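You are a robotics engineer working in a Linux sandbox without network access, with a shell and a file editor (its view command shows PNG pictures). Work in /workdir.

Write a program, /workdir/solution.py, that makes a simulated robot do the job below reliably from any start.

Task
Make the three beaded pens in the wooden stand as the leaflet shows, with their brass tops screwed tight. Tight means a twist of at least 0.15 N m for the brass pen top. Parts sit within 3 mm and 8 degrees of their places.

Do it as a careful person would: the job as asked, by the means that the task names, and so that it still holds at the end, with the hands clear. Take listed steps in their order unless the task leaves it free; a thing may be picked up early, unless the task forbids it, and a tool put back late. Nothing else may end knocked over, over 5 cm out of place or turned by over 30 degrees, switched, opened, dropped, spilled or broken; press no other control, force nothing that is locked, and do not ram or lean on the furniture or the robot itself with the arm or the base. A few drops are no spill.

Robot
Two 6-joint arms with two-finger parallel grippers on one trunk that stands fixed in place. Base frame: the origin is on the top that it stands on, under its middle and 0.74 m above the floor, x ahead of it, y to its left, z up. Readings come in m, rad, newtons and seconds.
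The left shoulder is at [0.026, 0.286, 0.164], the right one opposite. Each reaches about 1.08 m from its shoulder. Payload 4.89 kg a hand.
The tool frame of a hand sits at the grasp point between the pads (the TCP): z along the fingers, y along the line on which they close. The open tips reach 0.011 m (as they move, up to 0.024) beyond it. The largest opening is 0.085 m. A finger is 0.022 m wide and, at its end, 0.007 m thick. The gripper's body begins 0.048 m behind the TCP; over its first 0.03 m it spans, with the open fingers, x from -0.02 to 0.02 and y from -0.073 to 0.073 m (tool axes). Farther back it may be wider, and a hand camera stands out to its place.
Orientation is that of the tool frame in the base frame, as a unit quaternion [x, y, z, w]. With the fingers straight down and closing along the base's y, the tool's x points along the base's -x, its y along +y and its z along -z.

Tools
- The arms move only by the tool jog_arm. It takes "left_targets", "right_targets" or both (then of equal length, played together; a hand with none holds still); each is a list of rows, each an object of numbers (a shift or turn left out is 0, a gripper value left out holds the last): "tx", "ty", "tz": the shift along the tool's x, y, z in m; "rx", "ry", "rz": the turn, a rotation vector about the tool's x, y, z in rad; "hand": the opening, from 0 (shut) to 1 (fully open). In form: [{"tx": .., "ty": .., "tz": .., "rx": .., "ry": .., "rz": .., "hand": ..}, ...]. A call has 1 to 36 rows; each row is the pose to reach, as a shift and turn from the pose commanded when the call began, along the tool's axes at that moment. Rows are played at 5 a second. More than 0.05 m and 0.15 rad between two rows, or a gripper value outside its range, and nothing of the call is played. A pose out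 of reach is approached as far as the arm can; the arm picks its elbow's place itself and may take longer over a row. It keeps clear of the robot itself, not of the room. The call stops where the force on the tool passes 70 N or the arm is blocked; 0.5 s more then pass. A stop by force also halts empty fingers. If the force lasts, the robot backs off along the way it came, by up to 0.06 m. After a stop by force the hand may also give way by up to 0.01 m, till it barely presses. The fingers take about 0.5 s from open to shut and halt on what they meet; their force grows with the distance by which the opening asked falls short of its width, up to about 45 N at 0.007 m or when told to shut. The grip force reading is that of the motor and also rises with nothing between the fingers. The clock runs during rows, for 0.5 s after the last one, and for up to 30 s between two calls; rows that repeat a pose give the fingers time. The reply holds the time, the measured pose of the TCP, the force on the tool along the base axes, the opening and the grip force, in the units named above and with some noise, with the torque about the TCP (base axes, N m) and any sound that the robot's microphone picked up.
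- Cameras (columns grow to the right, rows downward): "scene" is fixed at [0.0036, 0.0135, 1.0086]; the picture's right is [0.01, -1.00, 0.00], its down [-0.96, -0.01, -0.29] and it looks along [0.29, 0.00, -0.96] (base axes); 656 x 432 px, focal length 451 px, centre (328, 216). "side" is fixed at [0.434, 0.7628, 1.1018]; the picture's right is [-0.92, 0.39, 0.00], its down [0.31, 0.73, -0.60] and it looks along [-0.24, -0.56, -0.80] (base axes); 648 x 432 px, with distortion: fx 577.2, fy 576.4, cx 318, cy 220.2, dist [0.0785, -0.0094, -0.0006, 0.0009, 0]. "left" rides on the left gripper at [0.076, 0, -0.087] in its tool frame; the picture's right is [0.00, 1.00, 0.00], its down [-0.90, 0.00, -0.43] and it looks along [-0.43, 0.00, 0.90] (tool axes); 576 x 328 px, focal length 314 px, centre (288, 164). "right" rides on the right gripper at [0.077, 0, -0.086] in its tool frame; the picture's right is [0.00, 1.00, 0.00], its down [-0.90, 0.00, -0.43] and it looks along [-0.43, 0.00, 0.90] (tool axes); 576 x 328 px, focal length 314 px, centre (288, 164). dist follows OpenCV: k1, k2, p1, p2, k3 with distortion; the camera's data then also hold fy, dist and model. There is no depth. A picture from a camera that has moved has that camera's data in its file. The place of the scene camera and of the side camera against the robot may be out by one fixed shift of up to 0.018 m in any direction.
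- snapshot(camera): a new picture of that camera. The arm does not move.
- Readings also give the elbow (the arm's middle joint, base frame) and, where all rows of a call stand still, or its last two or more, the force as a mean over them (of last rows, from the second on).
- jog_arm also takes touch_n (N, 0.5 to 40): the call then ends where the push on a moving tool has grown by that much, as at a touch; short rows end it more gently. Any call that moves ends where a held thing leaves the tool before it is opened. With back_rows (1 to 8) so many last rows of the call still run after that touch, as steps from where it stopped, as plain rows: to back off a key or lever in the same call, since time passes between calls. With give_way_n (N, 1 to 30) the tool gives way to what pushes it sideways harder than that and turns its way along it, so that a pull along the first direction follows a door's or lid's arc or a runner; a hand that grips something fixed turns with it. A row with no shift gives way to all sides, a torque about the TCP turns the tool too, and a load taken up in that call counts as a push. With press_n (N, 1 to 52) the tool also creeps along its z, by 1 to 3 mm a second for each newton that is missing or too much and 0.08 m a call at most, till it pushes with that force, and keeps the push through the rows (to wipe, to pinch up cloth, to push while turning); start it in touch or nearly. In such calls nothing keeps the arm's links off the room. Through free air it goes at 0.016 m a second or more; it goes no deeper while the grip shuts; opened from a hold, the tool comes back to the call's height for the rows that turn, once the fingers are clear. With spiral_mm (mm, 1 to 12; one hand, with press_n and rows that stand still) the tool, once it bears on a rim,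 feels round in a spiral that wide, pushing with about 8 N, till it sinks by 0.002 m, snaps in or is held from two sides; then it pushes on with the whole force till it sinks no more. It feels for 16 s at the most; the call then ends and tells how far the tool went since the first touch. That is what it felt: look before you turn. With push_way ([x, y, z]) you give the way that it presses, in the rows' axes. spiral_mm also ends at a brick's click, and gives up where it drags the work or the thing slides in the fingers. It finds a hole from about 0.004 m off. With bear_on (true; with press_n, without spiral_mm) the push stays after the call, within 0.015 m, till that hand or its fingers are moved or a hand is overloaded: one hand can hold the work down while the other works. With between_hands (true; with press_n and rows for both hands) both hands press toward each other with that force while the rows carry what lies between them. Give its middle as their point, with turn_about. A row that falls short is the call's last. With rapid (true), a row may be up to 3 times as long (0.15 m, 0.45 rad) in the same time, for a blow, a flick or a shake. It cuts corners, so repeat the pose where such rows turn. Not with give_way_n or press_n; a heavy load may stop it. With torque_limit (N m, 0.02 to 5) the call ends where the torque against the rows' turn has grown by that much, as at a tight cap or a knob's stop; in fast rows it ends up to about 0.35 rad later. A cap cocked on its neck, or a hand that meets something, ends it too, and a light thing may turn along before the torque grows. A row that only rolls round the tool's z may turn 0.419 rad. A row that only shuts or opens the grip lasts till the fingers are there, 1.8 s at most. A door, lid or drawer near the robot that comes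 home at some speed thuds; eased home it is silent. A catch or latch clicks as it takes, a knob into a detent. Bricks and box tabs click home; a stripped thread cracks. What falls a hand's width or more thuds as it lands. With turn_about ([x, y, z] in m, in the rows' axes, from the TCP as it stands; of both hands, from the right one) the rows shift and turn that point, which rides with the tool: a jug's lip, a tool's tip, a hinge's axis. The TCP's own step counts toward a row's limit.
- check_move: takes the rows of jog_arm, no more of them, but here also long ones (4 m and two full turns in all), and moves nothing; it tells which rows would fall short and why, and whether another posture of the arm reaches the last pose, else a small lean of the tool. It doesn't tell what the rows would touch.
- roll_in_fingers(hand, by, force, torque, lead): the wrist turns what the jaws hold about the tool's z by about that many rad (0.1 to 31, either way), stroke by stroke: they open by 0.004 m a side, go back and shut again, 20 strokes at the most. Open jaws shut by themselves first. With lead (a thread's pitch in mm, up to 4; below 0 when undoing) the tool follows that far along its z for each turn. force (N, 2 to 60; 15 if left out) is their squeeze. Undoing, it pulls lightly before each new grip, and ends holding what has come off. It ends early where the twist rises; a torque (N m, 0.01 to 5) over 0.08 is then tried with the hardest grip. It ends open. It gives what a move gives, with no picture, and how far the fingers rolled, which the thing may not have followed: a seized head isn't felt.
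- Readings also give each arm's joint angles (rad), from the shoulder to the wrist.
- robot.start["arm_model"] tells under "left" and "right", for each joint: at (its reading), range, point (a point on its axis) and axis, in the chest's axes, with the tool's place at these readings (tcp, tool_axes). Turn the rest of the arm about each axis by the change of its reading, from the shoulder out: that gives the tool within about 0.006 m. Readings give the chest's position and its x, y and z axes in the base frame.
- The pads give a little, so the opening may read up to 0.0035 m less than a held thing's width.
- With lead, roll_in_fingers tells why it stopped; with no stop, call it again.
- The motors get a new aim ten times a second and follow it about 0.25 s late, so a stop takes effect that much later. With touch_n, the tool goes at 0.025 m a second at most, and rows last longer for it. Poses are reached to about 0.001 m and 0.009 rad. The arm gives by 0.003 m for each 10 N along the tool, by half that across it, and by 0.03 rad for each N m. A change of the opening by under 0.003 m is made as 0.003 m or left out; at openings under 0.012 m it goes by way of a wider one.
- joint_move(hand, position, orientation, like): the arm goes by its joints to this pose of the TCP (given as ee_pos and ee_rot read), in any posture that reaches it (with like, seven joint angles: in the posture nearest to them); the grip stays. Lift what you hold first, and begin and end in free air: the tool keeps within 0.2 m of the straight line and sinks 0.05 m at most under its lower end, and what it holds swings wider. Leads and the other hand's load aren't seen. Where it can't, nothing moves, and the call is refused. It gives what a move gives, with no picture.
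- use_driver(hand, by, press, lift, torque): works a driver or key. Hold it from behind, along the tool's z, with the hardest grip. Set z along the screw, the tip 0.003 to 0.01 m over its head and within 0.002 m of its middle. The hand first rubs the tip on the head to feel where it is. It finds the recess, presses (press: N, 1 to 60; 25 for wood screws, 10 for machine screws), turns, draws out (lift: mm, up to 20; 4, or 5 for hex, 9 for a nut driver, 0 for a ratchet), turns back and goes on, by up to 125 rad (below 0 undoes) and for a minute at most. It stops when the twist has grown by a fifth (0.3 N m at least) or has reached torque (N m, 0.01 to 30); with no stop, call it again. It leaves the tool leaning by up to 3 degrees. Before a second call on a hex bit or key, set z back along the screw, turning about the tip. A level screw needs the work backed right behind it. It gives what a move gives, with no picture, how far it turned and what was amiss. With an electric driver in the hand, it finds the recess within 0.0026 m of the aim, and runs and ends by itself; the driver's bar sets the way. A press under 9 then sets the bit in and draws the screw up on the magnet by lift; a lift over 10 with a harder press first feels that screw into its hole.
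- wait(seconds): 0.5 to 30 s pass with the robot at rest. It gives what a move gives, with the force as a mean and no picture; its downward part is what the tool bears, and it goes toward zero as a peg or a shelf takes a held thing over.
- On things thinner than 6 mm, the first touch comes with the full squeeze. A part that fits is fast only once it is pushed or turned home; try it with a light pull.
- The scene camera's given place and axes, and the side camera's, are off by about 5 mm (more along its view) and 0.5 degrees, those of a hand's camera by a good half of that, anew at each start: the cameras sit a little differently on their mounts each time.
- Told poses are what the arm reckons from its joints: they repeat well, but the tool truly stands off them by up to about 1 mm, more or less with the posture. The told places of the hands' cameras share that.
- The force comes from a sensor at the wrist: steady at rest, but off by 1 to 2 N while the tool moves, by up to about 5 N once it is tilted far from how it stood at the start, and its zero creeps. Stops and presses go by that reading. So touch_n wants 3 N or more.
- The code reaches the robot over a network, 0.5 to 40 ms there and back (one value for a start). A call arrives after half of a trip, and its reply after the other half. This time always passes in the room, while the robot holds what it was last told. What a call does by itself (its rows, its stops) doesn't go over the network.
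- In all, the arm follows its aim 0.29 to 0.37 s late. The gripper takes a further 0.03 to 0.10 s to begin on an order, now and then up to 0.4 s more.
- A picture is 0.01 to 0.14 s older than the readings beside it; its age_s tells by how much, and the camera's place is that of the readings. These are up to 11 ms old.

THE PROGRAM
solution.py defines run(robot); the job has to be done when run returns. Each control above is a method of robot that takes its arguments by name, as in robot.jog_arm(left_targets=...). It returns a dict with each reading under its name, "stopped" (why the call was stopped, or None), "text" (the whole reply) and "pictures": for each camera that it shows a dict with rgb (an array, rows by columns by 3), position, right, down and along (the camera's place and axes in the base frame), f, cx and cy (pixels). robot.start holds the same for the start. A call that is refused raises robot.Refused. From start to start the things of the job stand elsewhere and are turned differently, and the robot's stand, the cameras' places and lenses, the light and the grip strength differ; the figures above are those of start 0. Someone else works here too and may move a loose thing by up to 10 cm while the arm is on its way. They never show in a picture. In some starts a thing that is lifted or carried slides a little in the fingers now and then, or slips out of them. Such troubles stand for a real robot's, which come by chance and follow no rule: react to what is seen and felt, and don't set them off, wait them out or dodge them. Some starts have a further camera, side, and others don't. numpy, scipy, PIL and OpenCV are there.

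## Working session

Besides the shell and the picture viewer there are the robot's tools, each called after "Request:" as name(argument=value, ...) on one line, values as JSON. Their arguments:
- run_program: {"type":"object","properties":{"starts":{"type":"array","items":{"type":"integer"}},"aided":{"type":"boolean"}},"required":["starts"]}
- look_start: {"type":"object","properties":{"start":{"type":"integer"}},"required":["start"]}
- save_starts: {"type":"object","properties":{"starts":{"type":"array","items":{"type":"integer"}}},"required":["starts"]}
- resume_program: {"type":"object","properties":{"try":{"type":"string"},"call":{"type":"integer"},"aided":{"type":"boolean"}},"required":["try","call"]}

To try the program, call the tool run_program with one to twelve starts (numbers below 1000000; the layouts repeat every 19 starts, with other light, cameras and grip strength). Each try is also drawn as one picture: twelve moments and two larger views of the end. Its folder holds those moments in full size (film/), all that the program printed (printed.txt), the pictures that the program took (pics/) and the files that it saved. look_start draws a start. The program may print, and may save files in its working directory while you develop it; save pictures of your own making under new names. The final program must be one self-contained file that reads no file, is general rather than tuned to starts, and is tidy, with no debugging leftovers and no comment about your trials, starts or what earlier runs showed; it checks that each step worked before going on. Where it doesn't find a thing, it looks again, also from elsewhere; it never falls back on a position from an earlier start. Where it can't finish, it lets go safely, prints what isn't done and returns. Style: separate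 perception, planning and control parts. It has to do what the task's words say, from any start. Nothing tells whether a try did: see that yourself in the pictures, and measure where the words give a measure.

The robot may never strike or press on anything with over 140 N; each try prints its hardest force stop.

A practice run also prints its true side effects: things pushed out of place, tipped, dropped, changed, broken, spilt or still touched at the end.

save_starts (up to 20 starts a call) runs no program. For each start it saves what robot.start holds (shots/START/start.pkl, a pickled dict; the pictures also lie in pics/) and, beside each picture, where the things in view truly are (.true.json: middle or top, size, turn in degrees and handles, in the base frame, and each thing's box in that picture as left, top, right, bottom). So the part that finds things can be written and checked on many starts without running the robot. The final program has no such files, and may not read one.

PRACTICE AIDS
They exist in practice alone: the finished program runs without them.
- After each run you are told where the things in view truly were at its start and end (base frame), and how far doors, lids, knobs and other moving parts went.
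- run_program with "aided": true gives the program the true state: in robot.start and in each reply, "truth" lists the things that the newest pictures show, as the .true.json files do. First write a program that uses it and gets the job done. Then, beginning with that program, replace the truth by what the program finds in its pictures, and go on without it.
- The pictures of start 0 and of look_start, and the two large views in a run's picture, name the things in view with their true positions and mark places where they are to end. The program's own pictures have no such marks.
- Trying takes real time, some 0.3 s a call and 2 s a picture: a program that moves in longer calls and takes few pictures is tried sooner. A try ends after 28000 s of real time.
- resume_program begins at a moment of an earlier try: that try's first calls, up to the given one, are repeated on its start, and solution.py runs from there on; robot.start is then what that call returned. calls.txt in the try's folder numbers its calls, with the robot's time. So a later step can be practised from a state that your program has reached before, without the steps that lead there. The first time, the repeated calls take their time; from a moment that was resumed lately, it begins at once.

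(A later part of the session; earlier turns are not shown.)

```bash
cd /workdir && cat src/g_scene.py src/p_arm.py src/q_path.py
```

```text
# =============================================================================
# Perception: what is known of the table
# =============================================================================

@dataclass(eq=False)
class Thing:
    kind: Kind
    pose: Pose

    @property
    def tilt(self):
        return angle_between(self.pose.R[:, 2], UP)

    @property
    def upright(self):
        return self.tilt < 0.42


@dataclass(eq=False)
class Board:
    pose: Pose
    pegs: np.ndarray
    holders: np.ndarray


class Scene:
    """Where things were last seen.

    loose lists the parts that seem to lie about, the likelier first; stacks lists, for each
    socket, the kinds of its pen and of what is on that.
    """

    def __init__(self):
        self.leaflet = self.stand = None
        self.boards, self.loose = [], []
        self.stacks = [[] for _ in RECIPE]

    def socket(self, index):
        return self.stand.to_base(SOCKETS[index])

    def above(self, index, height):
        """The place at a height over the table, straight above a socket."""
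        return self.socket(index) * [1, 1, 0] + height * UP

    def wanted(self):
        """The kinds of the parts that are not in the stand yet, one entry a part."""
        return [kind for parts, stack in zip(RECIPE, self.stacks) for kind in parts[len(stack):]]

    def floor(self, points):
        """The height of the table or board under points."""
        height = np.zeros(np.shape(points)[:-1])
        for board in self.boards:
            over = (np.abs(board.pose.to_local(points)[..., :2]) < BOARD_HALF[:2] + 0.001).all(-1)
            height = np.where(over, 2 * BOARD_HALF[2], height)
        return height

    def mask(self, view):
        """Hide from a view what could be taken for a loose part."""
        view.hide(leaflet_body(self.leaflet))
        if self.stand is None:
            return
        view.hide(self.stand.to_base(corners(STAND_HALF + 0.001) + STAND_HALF[2] * UP))
        for index, stack in enumerate(self.stacks):
            if stack:
                view.hide(self.socket(index) + np.vstack([circle(0.008, 0, 8), circle(0.016, 0.12, 8)]))

    def spot(self, views, kind):
        """Likely places of a loose part of a kind in masked views, as (score, place)."""
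        return spot_pens(views, kind) if kind.shape is BARREL else spot_parts(views, kind, self.floor(GRID))

    def take_in(self, views):
        """Renew everything from views over the whole table."""
        self.leaflet = self.leaflet or find_leaflet(views)
        if self.leaflet is None:
            raise Trouble("the leaflet was not found")
        for view in views:
            view.hide(leaflet_body(self.leaflet))
        self.stand = find_stand(views, self.stand) or self.stand
        if self.stand is None:
            raise Trouble("the stand was not found")
        for view in views:
            self.mask(view)
        self._take_in_boards(views)
        wanted = self.wanted()
        self.loose = []
        for kind in dict.fromkeys(wanted):
            leads = self.spot(views, kind)
            least = 0.6 * min((score for score, _ in leads[:wanted.count(kind)]), default=0)
            self.loose += [Thing(kind, Pose(place, np.eye(3))) for score, place in leads if score > least]

    def _take_in_boards(self, views):
        found = find_boards(views)
        if self.boards:
            for pose in found:
                board = min(self.boards, key=lambda board: length(board.pose.p - pose.p))
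                board.pose = nearer_way(pose, board.pose)
            return
        if len(found) < 2:
            raise Trouble("the boards were not found")
        pens = [lead for kind, *_ in RECIPE for lead in spot_pens(views, kind)]

        def pens_on(pose):
            holders = pose.to_base(PEN_HOLDERS)
            return sum(score for score, place in pens if np.linalg.norm((holders - place)[:, :2], axis=1).min() < 0.008)

        pen_board = max((way for pose in found for way in either_way(pose)), key=pens_on)
        bead_board = max(found, key=lambda pose: length(pose.p - pen_board.p))
        self.boards = [Board(pen_board, TOP_PEGS, PEN_HOLDERS), Board(bead_board, BEAD_PEGS, np.empty((0, 3)))]

    def confirm_stand(self, views):
        """Renew the stand's pose from close views."""
        fit = fit_stand(views, self.stand)
        if fit.support < 0.3:
            raise Trouble("the stand is no longer where it was")
        self.stand = fit.pose

    def forget(self, doubted):
        self.loose = [thing for thing in self.loose if not doubted(thing)]

    def refine_around(self, views, thing):
        """Renew the boards and parts next to a thing from close views of it."""
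        self.forget(lambda near: near is not thing and length((near.pose.p - thing.pose.p)[:2]) < 0.013)
        for board in self.boards:
            if length(board.pose.p - thing.pose.p) < 0.17:
                fit = fit_board(views, board.pose)
                if fit.support > 0.5 and fit.hits > 40:
                    board.pose = fit.pose
        for near in self.loose:
            if near is not thing and near.kind.shape is not BARREL and length(near.pose.p - thing.pose.p) < 0.05:
                fit = study_part(views, near.kind, near.pose.p)
                if fit.support > 0.6 and fit.hits > 25:
                    near.pose = fit.pose

    def settle(self, thing):
        """Set a bead or top on the surface that must bear it, which is surer than its seen height."""
        shape, (p, R) = thing.kind.shape, thing.pose
        if shape is BARREL:
            return
        if thing.tilt < 0.06:
            R = turn_z(bearing(R[:, 0]))
        pegs = np.vstack([board.pose.to_base(board.pegs) for board in self.boards])
        grounds = [float(self.floor(p))]
        if np.linalg.norm((pegs - p)[:, :2], axis=1).min() < 0.008:
            grounds = [COLLAR_HEIGHT]
        if thing.tilt >= 0.06:
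            grounds += [0.0, float(self.floor(p))]
        sink = min((p[2] - shape.reach(R, -UP) - ground for ground in grounds), key=lambda gap: abs(gap - 0.0007))
        thing.pose = Pose(p - sink * UP * (abs(sink) < 0.004), R)


# =============================================================================
# Planning: the robot's shape
# =============================================================================

MAX_OPENING = 0.0853
PAD_HALF_WIDTH = 0.011
CAMERA_PLACE = np.array([0.076, 0.0, -0.087])


def tip_reach(opening):
    """How far the finger tips stand beyond the TCP; they swing forward as they shut."""
    swing = 0.037 - (MAX_OPENING - opening) / 2
    return np.sqrt(0.0575 ** 2 - swing ** 2) - 0.033


def ball_row(a, b, radius, count):
    """Balls (x, y, z, radius) spread evenly from a to b."""
    return np.column_stack([np.linspace(a, b, count), np.full(count, radius)])


def hand_balls(opening):
    """Balls that cover the gripper and its camera, in the tool frame."""
    gap, tip = opening / 2, tip_reach(opening)
    knuckle = np.array([0.056 + 0.14 * gap, -0.058 - 0.6 * gap])
    heel = np.array([gap + 0.022, tip - 0.044])
    finger = []
    for z in (0.0035, 0.009, 0.016, 0.024, 0.032):
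        finger.append(ball_row([-0.008, gap + 0.0035, tip - z], [0.008, gap + 0.0035, tip - z], 0.004, 4))
    for z in (0.011, 0.019, 0.028):
        finger.append(ball_row([-0.006, gap + 0.008, tip - z], [0.006, gap + 0.008, tip - z], 0.006, 2))
    for x in (-0.009, 0.009):
        finger.append(ball_row([x, *heel], [x, *knuckle], 0.011, 5))
        finger.append(ball_row([x, gap + 0.012, tip - 0.043], [x, 0.020, -0.062], 0.011, 3))
    finger = np.vstack(finger)
    return np.vstack([
        finger, finger * [1, -1, 1, 1],
        ball_row([0, -0.026, -0.076], [0, 0.026, -0.076], 0.024, 3),
        ball_row([0, 0, -0.115], [0, 0, -0.295], 0.044, 7),
        ball_row([-0.040, 0, -0.092], [-0.040, 0, -0.102], 0.026, 2),
        ball_row([0.046, 0, -0.114], [0.062, 0, -0.106], 0.010, 2),
        [[0.082, 0, -0.095, 0.024]]])


class Arm:
    """Kinematics of one arm in its working posture: elbow up, wrist reaching forward."""
    FOOT_BALLS = 4

    def __init__(self, hand, start):
        model = start["arm_model"][hand]
        points = np.array(model["point"]) + start["chest position"]
        across = np.array(model["axis"][1])
        self.side = 1.0 if hand == "left" else -1.0
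        self.base = points[0]
        self.limits = np.array(model["range"])[[0, 1, 3, 4, 5, 6]]
        self.insets = -self.side * (points - self.base) @ across
        flat = points - np.outer(points @ across, across)
        self.upper, self.fore = length(flat[3] - flat[1]), length(flat[4] - flat[3])
        self.wrist = length(flat[6, :2] - flat[5, :2])
        self.tool = points[5, 2] - model["tcp"][2] - start["chest position"][2]

    def _plane(self, swing):
        """The forward and leftward directions of the plane in which the arm bends."""
        h, zero = -self.side * swing, np.zeros_like(swing)
        return (np.stack([np.cos(h), np.sin(h), zero], -1),
                np.stack([-np.sin(h), np.cos(h), zero], -1))

    def joints(self, poses):
        """Joint angles for each pose; NaN where it is out of reach."""
        P, R = np.array([q.p for q in poses]), np.array([q.R for q in poses])
        x, z = R[:, :, 0], R[:, :, 2]
        centre = P - self.tool * z - self.base
        with np.errstate(invalid="ignore", divide="ignore"):
            swing = (-self.side * np.arctan2(centre[:, 1], centre[:, 0])
                     - np.arcsin(self.insets[5] / np.hypot(centre[:, 0], centre[:, 1])))
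            forward, left = self._plane(swing)
            axis = unit(np.cross(z, left))
            end = centre - self.wrist * axis
            out, high = (end * forward).sum(1), end[:, 2]
            elbow = np.arccos((out ** 2 + high ** 2 - self.upper ** 2 - self.fore ** 2)
                              / (2 * self.upper * self.fore))
        shoulder = np.arctan2(out, high) - np.arctan2(
            self.fore * np.sin(elbow), self.upper + self.fore * np.cos(elbow))
        nod = shoulder + elbow - np.arctan2(-axis[:, 2], (axis * forward).sum(1))
        lean = np.arccos(np.clip(-self.side * (z * left).sum(1), -1, 1))
        roll = -self.side * np.arctan2((np.cross(axis, -x) * z).sum(1), -(axis * x).sum(1))
        return np.stack([swing, shoulder, elbow, nod, lean, roll], 1)

    def slack(self, q):
        """The least distance of any joint from its end; negative where out of reach."""
        room = np.minimum(q - self.limits[:, 0], self.limits[:, 1] - q).min(1)
        return np.nan_to_num(room, nan=-1.0)

    def _chain(self, q):
        forward, left = self._plane(q[:, 0])

        def along(angle):
            return np.sin(angle)[:, None] * forward + np.cos(angle)[:, None] * UP

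        elbow = self.base + self.upper * along(q[:, 1])
        end = elbow + self.fore * along(q[:, 1] + q[:, 2])
        return -self.side * left, elbow, end, along(q[:, 1] + q[:, 2] - q[:, 3] + np.pi / 2)

    def poses(self, q):
        inward, _, end, axis = self._chain(q)
        z = (np.cos(q[:, 4:5]) * inward
             + np.sin(q[:, 4:5]) * self.side * np.cross(axis, inward))
        roll = -self.side * q[:, 5:6]
        x = -np.cos(roll) * axis - np.sin(roll) * np.cross(z, axis)
        P = end + self.insets[5] * inward + self.wrist * axis + self.tool * z
        return [Pose(p, R) for p, R in zip(P, np.stack([x, np.cross(z, x), z], -1))]

    def link_balls(self, q):
        """Balls that cover the links: (foot to upper arm, elbow to wrist), per posture."""
        inward, elbow, end, axis = self._chain(q)
        base = np.broadcast_to(self.base, elbow.shape)
        shoulder, wrist = self.insets[1] * inward, end + self.insets[5] * inward

        def cover(*links):
            return np.concatenate([
                np.concatenate([np.linspace(a, b, n, axis=1), np.full((len(q), n, 1), r)], 2)
                for a, b, r, n in links], 1)

        return (cover((base - 0.14 * UP, base + 0.02 * UP, 0.072, self.FOOT_BALLS),
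                      (base + 0.06 * inward, base + 0.15 * inward, 0.068, 3),
                      (base + shoulder, elbow + shoulder, 0.060, 10)),
                cover((elbow + shoulder, elbow, 0.066, 3),
                      (elbow, end, 0.048, 11),
                      (end - 0.025 * inward, wrist, 0.046, 5),
                      (wrist - 0.025 * axis, wrist + self.wrist * axis, 0.046, 4)))


# =============================================================================
# Planning: clear paths
# =============================================================================

@dataclass
class Obstacles:
    """Boxes (pose, half sizes) and rods (end, end, radius) on the table top."""
    boxes: list = field(default_factory=list)
    rods: list = field(default_factory=list)

    def gaps(self, balls):
        """For each ball, its distance to the nearest obstacle."""
        centres = balls[..., :3]
        gap = np.full(centres.shape[:-1], np.inf)
        for pose, half in self.boxes:
            beyond = np.abs(pose.to_local(centres)) - half
            outside = np.linalg.norm(np.maximum(beyond, 0), axis=-1)
            gap = np.minimum(gap, outside + np.minimum(beyond.max(-1), 0))
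        for a, b, radius in self.rods:
            rel, span = centres - a, np.subtract(b, a)
            share = np.clip(rel @ span / max(span @ span, 1e-12), 0, 1)
            gap = np.minimum(gap, np.linalg.norm(rel - share[..., None] * span, axis=-1) - radius)
        return gap - balls[..., 3]


TRUNK = Obstacles(
    boxes=[(Pose(np.array([-0.02, 0.0, 0.095]), np.eye(3)), np.array([0.10, 0.028, 0.02]))],
    rods=[((0.0, 0.0, 0.0), (0.0, 0.0, 0.04), 0.052), ((0.0, 0.0, 0.1), (-0.22, 0.0, 1.0), 0.026)])


class HandState(NamedTuple):
    """What a hand is like: where, how far open, and balls that cover its load (tool frame)."""
    pose: Pose
    opening: float
    load: np.ndarray = np.empty((0, 4))


def ball_gaps(a, b):
    """Per posture, the least gap between two sets of balls."""
    square = ((a[..., :3] ** 2).sum(-1)[:, :, None] + (b[..., :3] ** 2).sum(-1)[:, None, :]
              - 2 * a[..., :3] @ b[..., :3].transpose(0, 2, 1))
    return (np.sqrt(np.maximum(square, 0)) - a[:, :, None, 3] - b[:, None, :, 3]).min((1, 2))


def carried(balls, poses):
    """Tool-frame balls at each of the poses."""
    P, R = np.array([q.p for q in poses]), np.array([q.R for q in poses])
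    centres = P[:, None] + balls[:, :3] @ R.transpose(0, 2, 1)
    return np.concatenate([centres, np.broadcast_to(balls[:, 3:], centres.shape[:2] + (1,))], 2)


def line(a, b, step=0.015, twist=0.1):
    """Poses on the straight way from a to b, both included."""
    vector = turn_between(a.R, b.R)
    count = int(max(length(b.p - a.p) / step, length(vector) / twist)) + 2
    return [Pose(a.p + s * (b.p - a.p), a.R @ turn(s * vector)) for s in np.linspace(0, 1, count)]


class Room:
    """The free room of one arm, given the obstacles and where the other arm stands."""
    TRAVEL_HEIGHTS = (0.0, 0.09, 0.15, 0.21, 0.27, 0.33, 0.40, 0.48)
    TRAVEL_MARGIN = 0.014
    ROBOT_MARGIN = 0.008
    JOINT_MARGIN = 0.04

    def __init__(self, arms, hand, state, partner, obstacles):
        self.arm, self.obstacles = arms[hand], obstacles
        self.hand = np.vstack([hand_balls(state.opening), state.load])
        mate = arms[other(hand)]
        mate_hand = np.vstack([hand_balls(partner.opening), partner.load])
        self.mate = np.concatenate([*mate.link_balls(mate.joints([partner.pose])),
                                    carried(mate_hand, [partner.pose])], 1)

    def gaps(self, poses):
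        """Per pose: the gap to the things on the table, and the gap within the robot.

        The second is negative where the pose is out of the joints' reach.
        """
        q = self.arm.joints(poses)
        inner, outer = self.arm.link_balls(np.nan_to_num(q))
        hand = carried(self.hand, poses)
        whole = np.concatenate([hand, outer, inner[:, Arm.FOOT_BALLS:]], 1)
        things = np.minimum(self.obstacles.gaps(whole).min(1), (outer[..., 2] - outer[..., 3]).min(1))
        robot = np.min([
            ball_gaps(np.concatenate([hand, outer[:, -6:]], 1), inner),
            ball_gaps(hand[:, self.hand[:, 2] > -0.2], outer[:, 3:13]),
            ball_gaps(whole, self.mate), TRUNK.gaps(whole).min(1)], axis=0)
        return things, np.where(self.arm.slack(q) > self.JOINT_MARGIN, robot, -1.0)

    def clearance(self, poses):
        """The least gap to the things along a path; -1 where the arm cannot follow it."""
        things, robot = self.gaps(poses)
        jump = np.abs(np.diff(self.arm.joints(poses), axis=0)).max(initial=0)
        return float(things.min()) if robot.min() > self.ROBOT_MARGIN and jump < 1 else -1.0

    def _swing(self, a, b):
        """The way from a to b with every joint turning evenly."""
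        qa, qb = self.arm.joints([a, b])
        if self.arm.slack(np.array([qa, qb])).min() < 0:
            return None
        count = int(np.abs((qb - qa) * [3, 3, 3, 1, 1, 1]).max() / 0.1) + 2
        return self.arm.poses(np.linspace(qa, qb, count))

    def _passable(self, leg):
        """Whether a leg keeps the margins, or at least all the room that its ends have."""
        things, robot = self.gaps(leg)
        return (things.min() >= min(self.TRAVEL_MARGIN, things[0] - 0.001, things[-1] - 0.001)
                and robot[1:].min() >= min(self.ROBOT_MARGIN, max(robot[0] - 0.001, -0.02)))

    def routes(self, start, goal):
        """Ways from start to goal as lists of legs (up, across, down), the lowest first."""
        tried = set()
        for height in self.TRAVEL_HEIGHTS:
            za, zb = max(start.p[2], height), max(goal.p[2], height)
            if (za, zb) in tried:
                continue
            tried.add((za, zb))
            a, b = start.at_height(za), goal.at_height(zb)
            across = self._swing(a, b)
            if across is None or not self._passable(across):
                continue
            rise = [line(start, a)] if za > start.p[2] else []
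            sink = [line(b, goal)] if zb > goal.p[2] else []
            if all(self._passable(leg) for leg in rise + sink):
                yield rise + [across] + sink


def timed(leg, step, twist):
    """The poses of a leg at the rows' beat: at most step and twist a row, eased at both ends."""
    cost = np.cumsum([0] + [max(length(b.p - a.p) / step, length(turn_between(a.R, b.R)) / twist, 1e-6)
                            for a, b in zip(leg, leg[1:])])
    rows = np.arange(int(cost[-1]) + 3)
    speed = np.minimum(1, np.minimum(rows + 1, rows[::-1] + 0.4) / 2.2)
    marks = np.cumsum(speed) / speed.sum() * cost[-1]
    poses = []
    for at in np.interp(marks, cost, np.arange(len(leg))):
        k = min(int(at), len(leg) - 2)
        a, b, s = leg[k], leg[k + 1], at - k
        poses.append(Pose(a.p + s * (b.p - a.p), a.R @ turn(s * turn_between(a.R, b.R))))
    return poses
```

```bash
cd /workdir && cat src/q_plan.py src/r_rig.py
```

```text
# =============================================================================
# Planning: grasps, looks and placings
# =============================================================================

YAWS = np.arange(24) * np.pi / 12
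PEN_GRIP = 0.049
LOOK_OPENING = 0.040


def obstacles_of(scene, skip=(), ground=True):
    """What is in the way. skip lists things, and numbers of stacks, that the hand is to touch."""
    if scene.leaflet is None:
        return Obstacles(boxes=[(ORIGIN.moved([0.7, 0, 0]), np.array([0.42, 1.0, 0.275]))])
    found = Obstacles(boxes=[
        (scene.leaflet.carry(LEAFLET_SHEET).moved([0.012, 0, 0]), LEAFLET_HALF + [0.016, 0.008, 0.006]),
        (scene.leaflet.moved([WALL_BEHIND_LEAFLET + 0.5, 0, 0]), np.array([0.5, 2.0, 2.0]))])
    if ground:
        found.boxes.append((ORIGIN.moved(-0.5 * UP), np.array([2.0, 2.0, 0.5])))
    if scene.stand is not None:
        found.boxes.append((scene.stand, STAND_HALF + [0.001, 0.001, 0.022]))
    for board in scene.boards:
        if ground or not any(isinstance(thing, Thing) and scene.floor(thing.pose.p) > 0 for thing in skip):
            found.boxes.append((board.pose, BOARD_HALF + [0.0005, 0.0005, 0.004]))
        for peg in board.pose.to_base(board.pegs):
            found.rods += [(peg, peg + (COLLAR_HEIGHT - 0.003) * UP, 0.0045), (peg, peg + PIN_HEIGHT * UP, 0.0015)]
        for holder in board.pose.to_base(board.holders):
            found.rods.append((holder, holder + (HOLDER_HEIGHT - 0.005) * UP, 0.0115))
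    for thing in scene.loose:
        if thing not in skip:
            ends = (PEN_POINT, PEN_END) if thing.kind.shape is BARREL else (0, 0)
            found.rods.append((*thing.pose.to_base(np.outer(ends, UP)), thing.kind.shape.radius + 0.0015))
    for index, stack in enumerate(scene.stacks):
        if stack and index not in skip:
            foot = scene.above(index, SEATED_PEN_HEIGHT)
            found.rods += [(foot, foot + (PEN_END + 0.007 * (BRASS_TOP in stack)) * UP, 0.009)]
            if len(stack) > 1:
                found.rods += [(foot + (PEN_SHOULDER + 0.01) * UP, foot + stack_height(stack[1:4]) * UP, 0.015)]
    return found


def load_balls(held):
    """Balls that cover a held thing, whose pose is given in the tool frame."""
    if held is None:
        return np.empty((0, 4))
    if held.kind.shape is BARREL:
        return ball_row(*held.pose.to_base(np.outer((PEN_POINT + 0.004, PEN_END), UP)), 0.006, 16)
    return np.array([[*held.pose.p, held.kind.shape.radius + 0.002]])


def parks(side):
    """Places for an idle hand, from the usual one to those farther out of the way."""
    return [Pose(np.array([x, y * side, z]), attitude(yaw * side))
            for x, y, z, yaw in ((0.34, 0.42, 0.36, 0.0), (0.20, 0.56, 0.40, 1.0),
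                                 (0.46, 0.34, 0.42, 0.0), (0.42, 0.18, 0.52, 0.0))]


def survey_poses(side, round_):
    """Poses from which a hand's camera covers its half of the table; each round looks from elsewhere."""
    stations = (
        ((0.31, 0.38, 0.32, 1.57), (0.31, 0.20, 0.32, 1.57), (0.31, 0.02, 0.32, 1.57)),
        ((0.34, 0.45, 0.33, 0.0), (0.34, 0.27, 0.33, 0.0), (0.34, 0.08, 0.33, 0.0),
         (0.26, 0.10, 0.33, -2.6), (0.30, 0.42, 0.33, -1.57)),
        ((0.44, 0.50, 0.36, 1.0), (0.40, 0.34, 0.33, -2.2), (0.36, 0.16, 0.33, -1.0),
         (0.22, 0.14, 0.30, 0.8), (0.33, 0.48, 0.30, 2.4)))
    return [Pose(np.array([x, y * side, z]), attitude(yaw * side))
            for x, y, z, yaw in stations[round_ % len(stations)]]


class Grasp(NamedTuple):
    """A tool pose that takes a thing, the opening to come with, and the way back from it to start from."""
    pose: Pose
    opening: float
    back: np.ndarray
    cost: float


def tool_at(centre, R, offset, beyond, width):
    """The tool pose with a part's centre between the pads: off their middle, and before their tips."""
    return Pose(centre - R @ [offset, 0, tip_reach(width) - beyond], R)


def upright_grasps(thing):
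    shape, axis = thing.kind.shape, thing.pose.R[:, 2]
    lean = leaning(axis)
    if shape is BARREL:
        for yaw in YAWS:
            yield Grasp(Pose(thing.pose.to_base(PEN_GRIP * UP), lean @ attitude(yaw)), 0.026, 0.085 * axis, 0.0)
        return
    for spin, pitch in itertools.product(YAWS, (0, 0.3, -0.3, 0.52, -0.52)):
        R = lean @ attitude(bearing(thing.pose.R[:, 0]) + spin, pitch)
        wide_way = shape is FACETED and np.cos(6 * spin) > -0.9
        for offset, beyond in itertools.product((0, 0.003, -0.003, 0.0055, -0.0055), (0.0065, 0.005, 0.0032)):
            pose = tool_at(thing.pose.p, R, offset, beyond, shape.width)
            cost = 6 * abs(pitch) + 200 * abs(offset) + 200 * (0.0065 - beyond) + 1.5 * wide_way
            yield Grasp(pose, 2 * shape.radius + 0.008, 0.04 * axis, cost)
            yield Grasp(pose, 2 * shape.radius + 0.0045, 0.04 * axis, cost + 0.5)


def set_down_pitch(held):
    """The pitch at which a held part is best set down to stand, and what that costs.

    A part that is upside down cannot be righted at once; it is laid on its side.
    """
    shape, options = held.kind.shape, []
    pad = np.array([[x, 0, tip_reach(shape.width)] for x in (-PAD_HALF_WIDTH, PAD_HALF_WIDTH)])
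    for pitch in np.radians(np.arange(-45, 46, 5)):
        R = attitude(0, pitch)
        tilt = angle_between(R @ held.pose.R[:, 2], UP)
        if len(shape.open_ends) == 2:
            tilt = min(tilt, np.pi - tilt)
        lowest = (R @ held.pose.p)[2] - shape.reach(R @ held.pose.R, -UP)
        drop = max(lowest - (pad @ R.T)[:, 2].min() + 0.0005, 0)
        stands, lies = (tilt / 0.2) ** 2, 25 + (max(tilt - 1.75, 0) / 0.15) ** 2
        options.append((min(stands, lies) + (drop / 0.003) ** 2, pitch))
    cost, pitch = min(options)
    return pitch, cost


def righting_grasps(thing):
    """Grasps of a part that does not stand, from which a swing of the wrist sets it up."""
    shape, axis = thing.kind.shape, thing.pose.R[:, 2]
    yaws = bearing(axis) + np.array([0, np.pi]) if np.sin(thing.tilt) > 0.25 else YAWS[::2]
    for yaw, pitch, offset, beyond in itertools.product(
            yaws, np.radians(np.arange(-45, 46, 9)), (0, 0.003, -0.003, 0.006, -0.006), (0.005, 0.0035)):
        pose = tool_at(thing.pose.p, attitude(yaw, pitch), offset, beyond, shape.width)
        _, cost = set_down_pitch(Thing(thing.kind, pose.inverse().carry(thing.pose)))
        yield Grasp(pose, shape.width + 0.008, 0.04 * UP, 0.3 * cost + 60 * abs(offset) + 200 * (0.005 - beyond))


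def clear_grasps(scene, thing):
    """For each attitude of the hand, the best grasp of a thing that leaves room for the fingers."""
    grasps = list(upright_grasps(thing) if thing.upright else righting_grasps(thing))
    everything, beside = (obstacles_of(scene, [thing], ground) for ground in (True, False))
    kept = []
    for opening in {grasp.opening for grasp in grasps}:
        group = [grasp for grasp in grasps if grasp.opening == opening]
        shut = hand_balls(thing.kind.shape.width)
        balls = carried(np.vstack([hand_balls(opening), shut[shut[:, 2] > 0.01]]), [grasp.pose for grasp in group])
        for grasp, hard, soft in zip(group, everything.gaps(balls).min(1), beside.gaps(balls).min(1)):
            if hard > 0.0004:
                crowding = 2 * np.exp(-soft / 0.002) + 0.5 * np.exp(-soft / 0.012)
                kept.append(grasp._replace(cost=grasp.cost + crowding))
    worst_first = sorted(kept, key=lambda grasp: -grasp.cost)
    return list({grasp.pose.R.tobytes(): grasp for grasp in worst_first}.values())


class Reach(NamedTuple):
    """A grasp, the hand that makes it, and where the other hand waits."""
    hand: str
    park: Pose
    grasp: Grasp

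    def resembles(self, reach):
        return (self.hand == reach.hand and length(self.park.p - reach.park.p) < 0.01
                and length(turn_between(self.grasp.pose.R, reach.grasp.pose.R)) < 0.29)


def tightness(gap):
    """The cost of a small gap within the robot, where the arm may refuse to go."""
    return 2 * np.exp((0.018 - np.maximum(gap, 0)) / 0.008)


def rooms(arms, hand, state, obstacles):
    """For each park of the other hand, that park and the room that it leaves."""
    return [(park, Room(arms, hand, state, HandState(park, LOOK_OPENING), obstacles))
            for park in parks(arms[other(hand)].side)]


def reaches(arms, scene, thing, present):
    """Ways to take a thing, the best first; present holds the hands' poses."""
    grasps, obstacles, rated = clear_grasps(scene, thing), obstacles_of(scene, [thing]), []
    poses = [pose for grasp in grasps for pose in (grasp.pose, grasp.pose.moved(grasp.back))]
    for hand in HANDS if grasps else ():
        q = arms[hand].joints([present[hand], *poses[::2]])
        effort = 0.04 * np.abs(q[1:, 5] - q[0, 5]) + np.maximum(-arms[hand].side * thing.pose.p[1], 0)
        for rank, (park, room) in enumerate(rooms(arms, hand, HandState(ORIGIN, thing.kind.shape.width), obstacles)):
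            things, robot = (gap.reshape(-1, 2).min(1) for gap in room.gaps(poses))
            costs = effort + 0.2 * rank + tightness(robot)
            rated += [(grasps[k].cost + costs[k], Reach(hand, park, grasps[k]))
                      for k in np.flatnonzero((things > 0) & (robot > Room.ROBOT_MARGIN))]
    return [reach for _, reach in sorted(rated, key=lambda option: option[0])]


def look_poses(room, place, near, taken=()):
    """Tool poses that show a place from close by and from another side than the tool poses taken, the best first."""
    def side_of(pose):
        return unit((pose.to_base(CAMERA_PLACE) - place)[:2])

    poses = [Pose(place + rise * UP + ahead * heading(yaw), attitude(yaw))
             for rise in (0.052, 0.09, 0.14, 0.2) for ahead in (0.0, 0.04) for yaw in YAWS]
    things, robot = room.gaps(poses)
    rolls = room.arm.joints([near, *poses])[:, 5]
    rated = []
    for k in np.flatnonzero((things > 0.012) & (robot > Room.ROBOT_MARGIN)):
        apart = min((angle_between(side_of(poses[k]), side_of(pose)) for pose in taken), default=np.pi)
        away = poses[k].p - place
        rated.append((10 * away[2] + 12 * length(away[:2]) + 0.1 * abs(rolls[k + 1] - rolls[0])
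                      + 3 * max(1 - apart, 0) + tightness(robot[k]), k))
    return [poses[k] for _, k in sorted(rated)]


def aligned(held, place, axis, yaw):
    """The tool pose that puts a held thing's middle at a place, with its axis along axis."""
    R = leaning(axis) @ attitude(yaw) @ leaning(-UP, held.pose.R[:, 2])
    return Pose(place - R @ held.pose.p, R)


def placing_yaws(room, held, place, rise, near):
    """The yaws at which a held thing can be brought straight down to a place, the best first."""
    poses = [aligned(held, place + height * UP, UP, yaw) for yaw in YAWS for height in np.linspace(0, rise, 4)]
    things, robot = (gap.reshape(-1, 4).min(1) for gap in room.gaps(poses))
    rolls = room.arm.joints([near, *poses[::4]])[:, 5]
    costs = np.exp(-things / 0.006) + 0.05 * np.abs(rolls[1:] - rolls[0]) + tightness(robot)
    return [YAWS[k] for k in np.argsort(costs) if things[k] > 0.003 and robot[k] > Room.ROBOT_MARGIN]


def set_down_poses(room, held, spot):
    """Tool poses that set a held bead or top on a spot of the table."""
    pitch, _ = set_down_pitch(held)
    R = attitude(0, pitch)
    pad = np.array([[x, 0, tip_reach(held.kind.shape.width)] for x in (-PAD_HALF_WIDTH, PAD_HALF_WIDTH)])
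    height = -(np.vstack([pad, held.pose.to_base(held.kind.shape.points)]) @ R.T)[:, 2].min()
    poses = [Pose(spot - attitude(yaw, pitch) @ held.pose.p, attitude(yaw, pitch)).at_height(height) for yaw in YAWS]
    things, robot = (gap.reshape(2, -1).min(0) for gap in room.gaps(
        [pose.moved(rise * UP) for rise in (0.012, 0.05) for pose in poses]))
    return [poses[k] for k in np.argsort(-np.minimum(robot, 0.05) - things)
            if things[k] > 0.008 and robot[k] > Room.ROBOT_MARGIN]


def free_spots(scene, near):
    """Open places on the table within easy reach, those nearest to a place first."""
    spots = np.array(list(itertools.product(np.arange(0.22, 0.46, 0.02), np.arange(-0.42, 0.43, 0.02), [0.008], [0])))
    spots = spots[obstacles_of(scene, ground=False).gaps(spots) > 0.04, :3] * [1, 1, 0]
    return sorted(spots, key=lambda spot: length(spot - near))


class Teamwork(NamedTuple):
    """One hand's hold on a pen's barrel, and the yaws between which the other can turn its top."""
    holder: str
    hold: Pose
    yaws: tuple


HOLD_HEIGHT, HOLD_OPENING, HOLD_RUN_UP = 0.064, 0.028, 0.05
SCREW_OPENING = TOP.width + 0.009


def screw_pose(centre, axis, yaw):
    return tool_at(centre, leaning(axis) @ attitude(yaw), 0.0, 0.0065, TOP.width)


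def turning_range(room, centre, axis):
    """The widest run of yaws, high to low, through which a hand can turn a top."""
    yaws = np.arange(-2 * np.pi, 2 * np.pi, np.pi / 12)
    poses = [screw_pose(centre, axis, yaw) for yaw in yaws[:24]]
    things, robot = room.gaps(poses + [pose.moved(0.04 * UP) for pose in poses])
    free = np.tile(((things > 0.004) & (robot > Room.ROBOT_MARGIN)).reshape(2, -1).all(0), 2)
    roll = np.tile(room.arm.joints(poses)[:, 5], 2)
    best, first = (0.0, 0.0), 0
    for k in range(len(yaws)):
        if not free[k]:
            first = k + 1
        elif k and abs(roll[k] - roll[k - 1]) > 1:
            first = k
        elif k > first and yaws[k] - yaws[first] > best[0] - best[1]:
            best = (yaws[k], yaws[first])
    return best


def teamworks(arms, scene, index):
    """Ways to hold the pen in a socket and to turn its top, the best first."""
    obstacles = obstacles_of(scene, [index])
    barrel, top = scene.above(index, HOLD_HEIGHT), scene.above(index, ROD_END_HEIGHT + 0.005)
    rated = []
    for holder, pitch, yaw in itertools.product(HANDS, np.radians([55, 48, 62]), YAWS):
        turner = other(holder)
        hold = tool_at(barrel, attitude(yaw, pitch), 0.0, 0.0105, BARREL.width)
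        away = HandState(parks(arms[turner].side)[0], SCREW_OPENING)
        room = Room(arms, holder, HandState(hold, HOLD_OPENING), away, obstacles)
        gap = room.clearance(line(hold, hold.moved(-HOLD_RUN_UP * hold.R[:, 2]), 0.025))
        if gap < 0.002:
            continue
        high, low = turning_range(Room(arms, turner, away, HandState(hold, BARREL.width), obstacles), top, UP)
        if high - low > 1.2:
            cost = 4 / (high - low) + 2 * np.exp(-gap / 0.004) + 2 * abs(pitch - np.radians(55))
            rated.append((cost, Teamwork(holder, hold, (high, low))))
    return [teamwork for _, teamwork in sorted(rated, key=lambda option: option[0])]


# =============================================================================
# Control: the robot's calls
# =============================================================================

def as_rows(start, poses):
    """Poses as rows of jog_arm: shifts and turns from start, along its axes."""
    rows, last = [], np.zeros(3)
    for pose in poses:
        vector = turn_between(start.R, pose.R)
        if length(vector - last) > np.pi:
            vector = vector * (1 - 2 * np.pi / length(vector))
        last = vector
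        values = map(float, [*start.to_local(pose.p), *vector])
        rows.append(dict(zip(("tx", "ty", "tz", "rx", "ry", "rz"), values)))
    return rows


class Rig:
    """The robot, with its latest readings and what each hand holds (posed in the tool frame)."""
    MAX_ROWS = 36
    LEAST_TURN = 0.012  # The wrist does not follow smaller turns, and asking for them only shifts the tool.

    def __init__(self, robot):
        self.robot, self.reading = robot, robot.start
        self.arms = {hand: Arm(hand, robot.start) for hand in HANDS}
        self.held = dict.fromkeys(HANDS)

    def pose(self, hand):
        return Pose(np.array(self.reading[hand + "_ee_pos"], float),
                    Rotation.from_quat(self.reading[hand + "_ee_rot"]).as_matrix())

    def poses(self):
        return {hand: self.pose(hand) for hand in HANDS}

    def opening(self, hand):
        return self.reading[hand + "_opening"]

    def roll(self, hand):
        return self.reading[hand + "_joint angles"][-1]

    def torque(self, hand):
        return np.array(self.reading[hand + "_torque"])

    def state(self, hand):
        return HandState(self.pose(hand), self.opening(hand), load_balls(self.held[hand]))

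    def feels(self, hand, kind):
        """Whether the fingers have halted as they would on a part of this kind."""
        return kind.shape.width - 0.004 < self.opening(hand) < 2 * kind.shape.radius + 0.003

    def jog(self, hand, rows, **options):
        """Play rows; returns why the call stopped early, or None."""
        try:
            self.reading = self.robot.jog_arm(**{hand + "_targets": rows}, **options)
        except self.robot.Refused as refusal:
            raise Trouble(f"the {hand} arm refused a move: {refusal}") from refusal
        for holder, held in self.held.items():
            if held and self.opening(holder) < 0.004:
                self.held[holder] = None
                raise Trouble(f"the {held.kind.name} slipped out of the {holder} hand")
        return self.reading["stopped"]

    def play(self, hand, poses, opening=None, **options):
        """Move through poses, one a row; returns why the move stopped early, or None."""
        calls = -(-len(poses) // self.MAX_ROWS)
        for part in np.array_split(np.arange(len(poses)), calls):
            start, goals = self.pose(hand), [poses[i] for i in part]
            if all(length(turn_between(start.R, goal.R)) < self.LEAST_TURN for goal in goals):
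                goals = [Pose(goal.p, start.R) for goal in goals]
            rows = as_rows(start, goals)
            if opening is not None:
                rows[0]["hand"] = min(opening / MAX_OPENING, 1.0)
            stopped = self.jog(hand, rows, **options)
            if stopped:
                return stopped
        return None

    def follow(self, hand, legs, step=0.04, twist=0.13, **options):
        poses = [pose for leg in legs for pose in timed(leg, step, twist)]
        return self.play(hand, poses + poses[-1:], **options)

    def slide(self, hand, goal, step=0.02, **options):
        """Go straight to goal through free air."""
        if stopped := self.follow(hand, [line(self.pose(hand), goal)], step, **options):
            raise Trouble(f"the {hand} hand was stopped: {stopped}")

    def feel_along(self, hand, start, way, stretches, force=5.0, opening=None):
        """Move from about start along a way, through stretches (to how far, step a row), till a touch.

        Returns how far from start the hand has got.
        """
        marks = [0.0]
        for end, step in stretches:
            if end > marks[-1]:
                marks += list(np.linspace(marks[-1], end, int((end - marks[-1]) / step) + 2)[1:])
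        self.play(hand, [start.moved(mark * way) for mark in marks + marks[-1:]], opening, touch_n=force)
        return float((self.pose(hand).p - start.p) @ way)

    def grip(self, hand, opening):
        self.jog(hand, [{"hand": min(opening / MAX_OPENING, 1.0)}])

    def let_go(self, hand, opening):
        self.held[hand] = None
        self.grip(hand, opening)

    def agrees(self, hand, poses):
        """Whether the robot itself finds that the arm can pass through these poses."""
        picks = np.unique(np.linspace(0, len(poses) - 1, self.MAX_ROWS).astype(int))
        rows = as_rows(self.pose(hand), [poses[i] for i in picks])
        try:
            return "fall short" not in self.robot.check_move(**{hand + "_targets": rows})["text"]
        except self.robot.Refused:
            return False

    def shoot(self, hand):
        """A picture from a hand's camera, with where the hand and the rest of the robot were."""
        mate = other(hand)
        own, _ = self.arms[hand].link_balls(self.arms[hand].joints([self.pose(hand)]))
        others = self.arms[mate].link_balls(self.arms[mate].joints([self.pose(mate)]))
        balls = np.concatenate([own, *others, carried(hand_balls(self.opening(mate)), [self.pose(mate)])], 1)[0]
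        return Shot(self.robot.snapshot(camera=hand)["pictures"][hand], self.pose(hand), self.opening(hand), balls)
```

```bash
cd /workdir && cat src/s_crew.py; cat dev/build.sh dev/rec.py dev/spy.py dev/sub.py dev/L dev/C dev/S
```

```text
# =============================================================================
# Control: moving among the things, and looking at them
# =============================================================================

class Crew:
    """Both arms with their cameras, and the scene that these keep up to date."""
    SAFE_HEIGHT = 0.36

    def __init__(self, robot):
        self.rig, self.scene = Rig(robot), Scene()
        self.lenses, self.rounds = {}, itertools.count()

    def room(self, hand, opening=None, skip=()):
        state = self.rig.state(hand)
        return Room(self.rig.arms, hand, state._replace(opening=opening or state.opening),
                    self.rig.state(other(hand)), obstacles_of(self.scene, skip))

    def try_going(self, hand, goals, opening=None, skip=(), onward=np.zeros(3)):
        """Go by a clear way to the first of the goals that has one, and from which the arm can also
        shift by onward. Returns that goal, or None."""
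        narrower = opening if opening and opening < self.rig.opening(hand) - 0.003 else None
        room, start = self.room(hand, narrower, skip), self.rig.pose(hand)
        for goal in itertools.islice(goals, 16):
            for legs in itertools.islice(room.routes(start, goal), 2):
                if not self.rig.agrees(hand, [pose for leg in legs for pose in leg] + line(goal, goal.moved(onward))):
                    continue
                if stopped := self.rig.follow(hand, legs, opening=narrower):
                    raise Trouble(f"the {hand} arm was stopped on its way: {stopped}")
                if opening and opening > self.rig.opening(hand) + 0.003:
                    self.rig.grip(hand, opening)
                return goal
        return None

    def go(self, hand, goals, *how, **more):
        goal = self.try_going(hand, goals, *how, **more)
        if goal is None:
            raise Trouble(f"the {hand} arm has no clear way")
        return goal

    def park(self, hand, place=None):
        """Send a hand to a park; the other hand first goes to one of its own if it bars the way."""
        place = place or parks(self.rig.arms[hand].side)[0]
        opening = None if self.rig.held[hand] else LOOK_OPENING
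        if length(self.rig.pose(hand).p - place.p) > 0.01 and not self.try_going(hand, [place], opening):
            self.go(other(hand), parks(self.rig.arms[other(hand)].side))
            self.go(hand, [place], opening)

    def make_room(self, hand, plan, opening, skip=()):
        """Park the other hand where plan(room) finds options for this one, and return these."""
        mate = self.rig.pose(other(hand))
        choices = rooms(self.rig.arms, hand, HandState(ORIGIN, opening), obstacles_of(self.scene, skip))
        for place, room in sorted(choices[:3], key=lambda choice: length(choice[0].p - mate.p) > 0.01) + choices[3:]:
            if options := plan(room):
                self.park(other(hand), place)
                return options
        raise Trouble(f"the {hand} arm has no room to work")

    def look(self, hand):
        return View(self.rig.shoot(hand), self.lenses[hand])

    def look_at(self, hand, place, taken=(), skip=()):
        """A close view of a place, from another side than that of the tool poses taken."""
        opening = None if self.rig.held[hand] else LOOK_OPENING
        room = self.room(hand, opening, skip)
        self.go(hand, look_poses(room, place, self.rig.pose(hand), taken), opening, skip)
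        return self.look(hand)

    def rise(self):
        """Lift both hands straight up, above all that stands on the table."""
        for hand in HANDS:
            pose = self.rig.pose(hand)
            if pose.p[2] < self.SAFE_HEIGHT - 0.005:
                self.rig.slide(hand, pose.at_height(self.SAFE_HEIGHT), 0.03)

    def back_off(self, hand):
        """Draw a hand back from whatever it is at; it keeps hold of a loose part."""
        pose, held = self.rig.pose(hand), self.rig.held[hand]
        if pose.p[2] > 0.22:
            return
        if not held and self.rig.opening(hand) < SCREW_OPENING - 0.003:
            self.rig.grip(hand, SCREW_OPENING)
        way = -pose.R[:, 2] if angle_between(pose.R[:, 2], -UP) > 0.8 else UP
        self.rig.follow(hand, [line(pose, pose.moved(0.06 * way))], 0.012)

    def survey(self):
        """Look over the whole table with both hands, each time from elsewhere."""
        round_, views = next(self.rounds), []
        for hand in sorted(HANDS, key=lambda hand: -abs(self.rig.pose(hand).p[1])):
            self.park(other(hand))
            opening, shots = None if self.rig.held[hand] else MAX_OPENING, []
            for station in survey_poses(self.rig.arms[hand].side, round_):
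                if (self.room(hand, opening).clearance([station]) > Room.TRAVEL_MARGIN
                        and self.try_going(hand, [station], opening)):
                    shots.append(self.rig.shoot(hand))
            if hand not in self.lenses:
                self.lenses[hand] = calibrate(shots)
            views += [View(shot, self.lenses[hand]) for shot in shots]
        self.scene.take_in(views)

    def looker_for(self, place, hands=HANDS):
        """The hand that sees a place best; the other one is parked."""
        def cost(hand):
            _, room = rooms(self.rig.arms, hand, HandState(ORIGIN, LOOK_OPENING), obstacles_of(self.scene))[0]
            return (-min(len(poses_in(room, hand)), 48) / 48 - self.rig.arms[hand].side * place[1]
                    + 0.3 * length(self.rig.pose(hand).p - place) + bool(self.rig.held[hand]))

        def poses_in(room, hand):
            return look_poses(room, place, self.rig.pose(hand))

        best = min(hands, key=cost)
        self.make_room(best, lambda room: poses_in(room, best)[8:], LOOK_OPENING)
        return best

    def inspect(self, thing):
        """Look at a loose thing from several sides and renew its pose; False if it is not there."""
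        ways = reaches(self.rig.arms, self.scene, thing, self.rig.poses())
        hand, kind, views = self.looker_for(thing.pose.p, [ways[0].hand] if ways else HANDS), thing.kind, []
        study = study_pen if kind.shape is BARREL else study_part
        while len(views) < 4:
            views.append(self.look_at(hand, thing.pose.p, [view.hand for view in views]))
            self.scene.mask(views[-1])
            if len(views) == 1:
                places = [place for _, place in self.scene.spot(views, kind) if length(place - thing.pose.p) < 0.015]
                thing.pose = Pose(places[0], thing.pose.R) if places else thing.pose
                continue
            fit = study(views, kind, thing.pose.p)
            if fit.support < 0.3:
                return False
            if fit.support > 0.55 and (kind.shape is not ROUND or mouth_seen(views, ROUND, fit.pose)):
                thing.pose = fit.pose
                self.scene.refine_around(views, thing)
                self.scene.settle(thing)
                return True
        return False

    def find(self, kind):
        """A loose part of a kind, seen from close by."""
        for thing in [thing for thing in self.scene.loose if thing.kind == kind][:4]:
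            if self.inspect(thing):
                return thing
            self.scene.forget(lambda other_thing: other_thing is thing)
        raise Trouble(f"the {kind.name} was not found")

    def stack_views(self, index, hand=None):
        """Ever longer lists of close views of what stands in a socket, from two sides to four."""
        place, views = self.scene.above(index, ROD_END_HEIGHT), []
        hand = hand or self.looker_for(place)
        while len(views) < 4:
            views.append(self.look_at(hand, place, [view.hand for view in views]))
            if len(views) > 1:
                self.scene.confirm_stand(views)
                yield views

    def recount(self, index):
        """See how far the pen in a socket has really got."""
        stack, parts = self.scene.stacks[index], RECIPE[index]
        stack[:] = stack or parts[:1]
        for views in self.stack_views(index):
            counts = range(min(len(stack) + 1, len(parts)), 0, -1)
            count = next((n for n in counts if last_in_place(views, self.scene.socket(index), parts[:n])), 0)
            if count >= len(stack):
                break
        stack[:] = parts[:count]


#!/bin/bash
# dev/build.sh [final]
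cd /workdir
if [ "$1" = final ]; then cat src/*.py > solution.py; else cat src/*.py dev/rec.py dev/spy.py $1 > solution.py; fi
python3 -c "import solution" && rm -rf __pycache__ log.txt


# ---- dev recorder ----
import pickle as _pk, time as _tm, traceback as _tb
_L=open('log.txt','w')
def log(*a):
    print(*a,file=_L); _L.flush()
class _Rec:
    def __init__(s,r):
        s._r=r; s.Refused=r.Refused; s.start=dict(r.start); s.f=open('rec.pkl','wb'); s.n=0; s.truth=None
        s._save('start',{},s.start)
    def _save(s,name,kw,rep):
        d=dict(rep)
        if d.get('truth'): s.truth=d['truth']
        s.t=d.get('time',getattr(s,'t',0))
        d['pictures']={c:{**p,'rgb':cv2.imencode('.png',p['rgb'])[1]} for c,p in rep.get('pictures',{}).items() if name!='start'}
        _pk.dump((name,kw,d),s.f); s.f.flush()
    def __getattr__(s,name):
        fn=getattr(s._r,name)
        def call(**kw):
            s.n+=1
            try: rep=fn(**kw)
            except s.Refused as e:
                _pk.dump((name,kw,str(e)),s.f); log('REFUSED',name,e); raise
            s._save(name,kw,rep); return rep
        return call
# ---- dev spy: logs results of perception and steps ----
def _mm(v): return '['+' '.join('%.1f'%(1000*x) for x in v)+']'
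_R=[None]
def _truth(kind,near):
    r=_R[0]
    if not r or not r.truth: return None
    nm='top' if kind.shape is TOP else (('blue' if kind.colour=='navy' else kind.colour)+' beadable' if kind.shape is BARREL else kind.name)
    c=[t for t in r.truth if nm in t['name']]
    if not c: return None
    return min(c,key=lambda t:length(np.array(t['centre'])-near))
def _err(kind,pose,up=0):
    p=pose.to_base(UP*(0.0235 if kind.shape is BARREL else 0))
    t=_truth(kind,p)
    return '' if t is None else ' ERR'+_mm(p-t['centre'])+' ttilt %s'%t.get('tilt')
def _fit(f): return '%s tilt %.1f sup %.2f hits %.0f'%(_mm(f.pose.p),np.degrees(angle_between(f.pose.R[:,2],UP)),f.support,f.hits)
def _spy(owner,name,show):
    fn=owner[name] if isinstance(owner,dict) else getattr(owner,name)
    def w(*a,**k):
        try: r=fn(*a,**k)
        except Trouble as e:
            if not getattr(e,'_l',0): log('  #%d t%.0f %s TROUBLE %s'%(_R[0].n,_R[0].t,name,e)); e._l=1
            raise
        try: s=show(r,*a,**k)
        except Exception as e: s='spyfail %r'%e
        if s is not None: log('  #%d t%.0f %s %s'%(_R[0].n,_R[0].t,name,s))
        return r
    if isinstance(owner,dict): owner[name]=w
    else: setattr(owner,name,w)
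_G=globals()
_spy(_G,'study_part',lambda f,v,k,*a:'%s n%d %s%s'%(k.name,len(v),_fit(f),_err(k,f.pose)))
_spy(_G,'study_pen',lambda f,v,k,*a:'%s %s%s'%(k.name,_fit(f),_err(k,f.pose)))
_spy(_G,'shift_of',lambda r,v,t:'None' if r is None else _mm(r)+_err(t.kind,t.pose.moved(r)))
_spy(_G,'study_held',lambda f,v,h:'was %s now %s%s'%(_mm(h.pose.p),_fit(f),_err(h.kind,v[-1].hand.carry(f.pose))))
_spy(_G,'study_last',lambda r,v,so,st,*a:'%s n%d %s%s'%(st[-1].name,len(v),_fit(r[0]),_err(st[-1],r[0].pose)))
_spy(_G,'study_rod',lambda r,v,so,st:'None' if r is None else 'tip '+_mm(r.to_base(PEN_END*UP))+_err(st[0],r))
_spy(_G,'fit_stand',lambda f,v,g:_fit(f)+' d'+_mm(f.pose.p-g.p))
_spy(_G,'barrel_aside',lambda r,*a:'None' if r is None else _mm(r))
_spy(_G,'reaches',lambda r,ar,sc,th,*a:'%s %d'%(th.kind.name,len(r))+(' %s cost %.1f'%(r[0].hand,r[0].grasp.cost) if r else ''))
_spy(Scene,'take_in',lambda r,s,v:'%d views; '%len(v)+', '.join('%s %s'%(t.kind.name,_mm(t.pose.p[:2])) for t in s.loose))
_spy(Rig,'feel_along',lambda r,s,h,p,w,st,*a:'%s went %.1f of %.1f z %.1f off %s F %s %s'%(h,r*1000,st[-1][0]*1000,1000*s.pose(h).p[2],_mm((s.pose(h).p-p.p-r*w)@p.R[:,:2]),s.reading[h+'_contact_force'],(s.reading['stopped'] or '')[:18]))
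_spy(Rig,'agrees',lambda r,*a:None if r else 'NO')
_spy(Fitter,'take',lambda r,s,t:'%s opening %.1f'%(r,1000*s.rig.opening(r)))
_spy(Tightener,'spin',lambda r,s,h,a:None if r else 'stopped (span %.1f) z %.1f'%(a,1000*s.rig.pose(h).p[2]))
_spy(Tightener,'wring',lambda r,s,h,*a:'%.3f'%r)
_spy(Fitter,'add',lambda r,s,i:'DONE %s cpu %.0f'%(s.scene.stacks[i][-1].name,_tm.process_time()))
_spy(Tightener,'tighten',lambda r,s,i:'DONE %d'%i)
_spy(Tightener,'straighten',lambda r,s,i:'DONE %d'%i)
_spy(Tightener,'hold_barrel',lambda r,s,i:'%s span %.1f'%(r.holder,r.yaws[0]-r.yaws[1]))
_spy(Crew,'recount',lambda r,s,i:'%d -> %d'%(i,len(s.scene.stacks[i])))
_spy(Fitter,'set_down',lambda *a:'')
_spy(Job,'regroup',lambda *a:'')
_spy(Crew,'survey',lambda *a:None)
_spy(Rig,'jog',lambda r,s,h,rows,**k:'STOP '+s.reading['text'].split('\n')[-1][:200]+' | '+str(r)[:150] if (r and not k) or 'out of reach' in s.reading['text'] or 'heard' in s.reading['text'] else None)
_run=run
def run(robot):
    _R[0]=_Rec(robot)
    try: _run(_R[0])
    except Exception: log(_tb.format_exc()); print(_tb.format_exc()[-300:])
    log('END calls %d t %.0f'%(_R[0].n,_R[0].t))
def sub(f,a,b,n=1):
    f='/workdir/src/'+f if '/' not in f else f
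    s=open(f).read(); assert s.count(a)>=1,(f,a); open(f,'w').write(s.replace(a,b) if n==0 else s.replace(a,b,n))
def cut(f,a,b,new):
    """replace from marker a up to (not including) marker b"""
    f='/workdir/src/'+f if '/' not in f else f
    s=open(f).read(); i=s.index(a); j=s.index(b,i+1) if b else len(s); open(f,'w').write(s[:i]+new+s[j:])
#!/bin/bash
# dev/L run-dir-prefix : log without traceback frames
grep -v '^    \|^  File\|^Traceback' /workdir/runs/$1*/log.txt | cut -c1-${2:-210}
#!/usr/bin/env python3
import sys,glob,re; sys.path.insert(0,'/workdir/dev')
from rp import *
r=records(glob.glob('/workdir/runs/'+sys.argv[1]+'*')[0]); a,b=map(int,sys.argv[2:4])
for i in range(a,min(b+1,len(r))):
    n,kw,rep=r[i]
    k={x:(y if 'targets' not in x else '%d rows last %s'%(len(y),{p:round(q,4) for p,q in y[-1].items() if abs(q)>5e-5})) for x,y in kw.items()}
    print('#%d'%i,n,k)
    if isinstance(rep,str): print('   REFUSED',rep); continue
    h='left' if 'left_targets' in kw else 'right'
    if n=='jog_arm': print('   t',rep['time'],rep[h+'_ee_pos'],'F',rep[h+'_contact_force'],'T',rep[h+'_torque'],'o',rep[h+'_opening'])
    if n!='snapshot':
        t=[l for l in rep['text'].split('\n') if not re.match(r'(time|left_|right_|chest |\w+ joints allow)',l) and l.strip()]
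        if t: print('   ',' | '.join(t)[:420])
#!/usr/bin/env python3
import sys; sys.path.insert(0,'/workdir/dev')
from lib import *
V=run_views(sys.argv[1]); a,b=map(int,sys.argv[2:4]); n=[i for i in V.numbers if a<=i<=b]; print(n); sheet(V,n,3 if len(n)>4 else 2)
```

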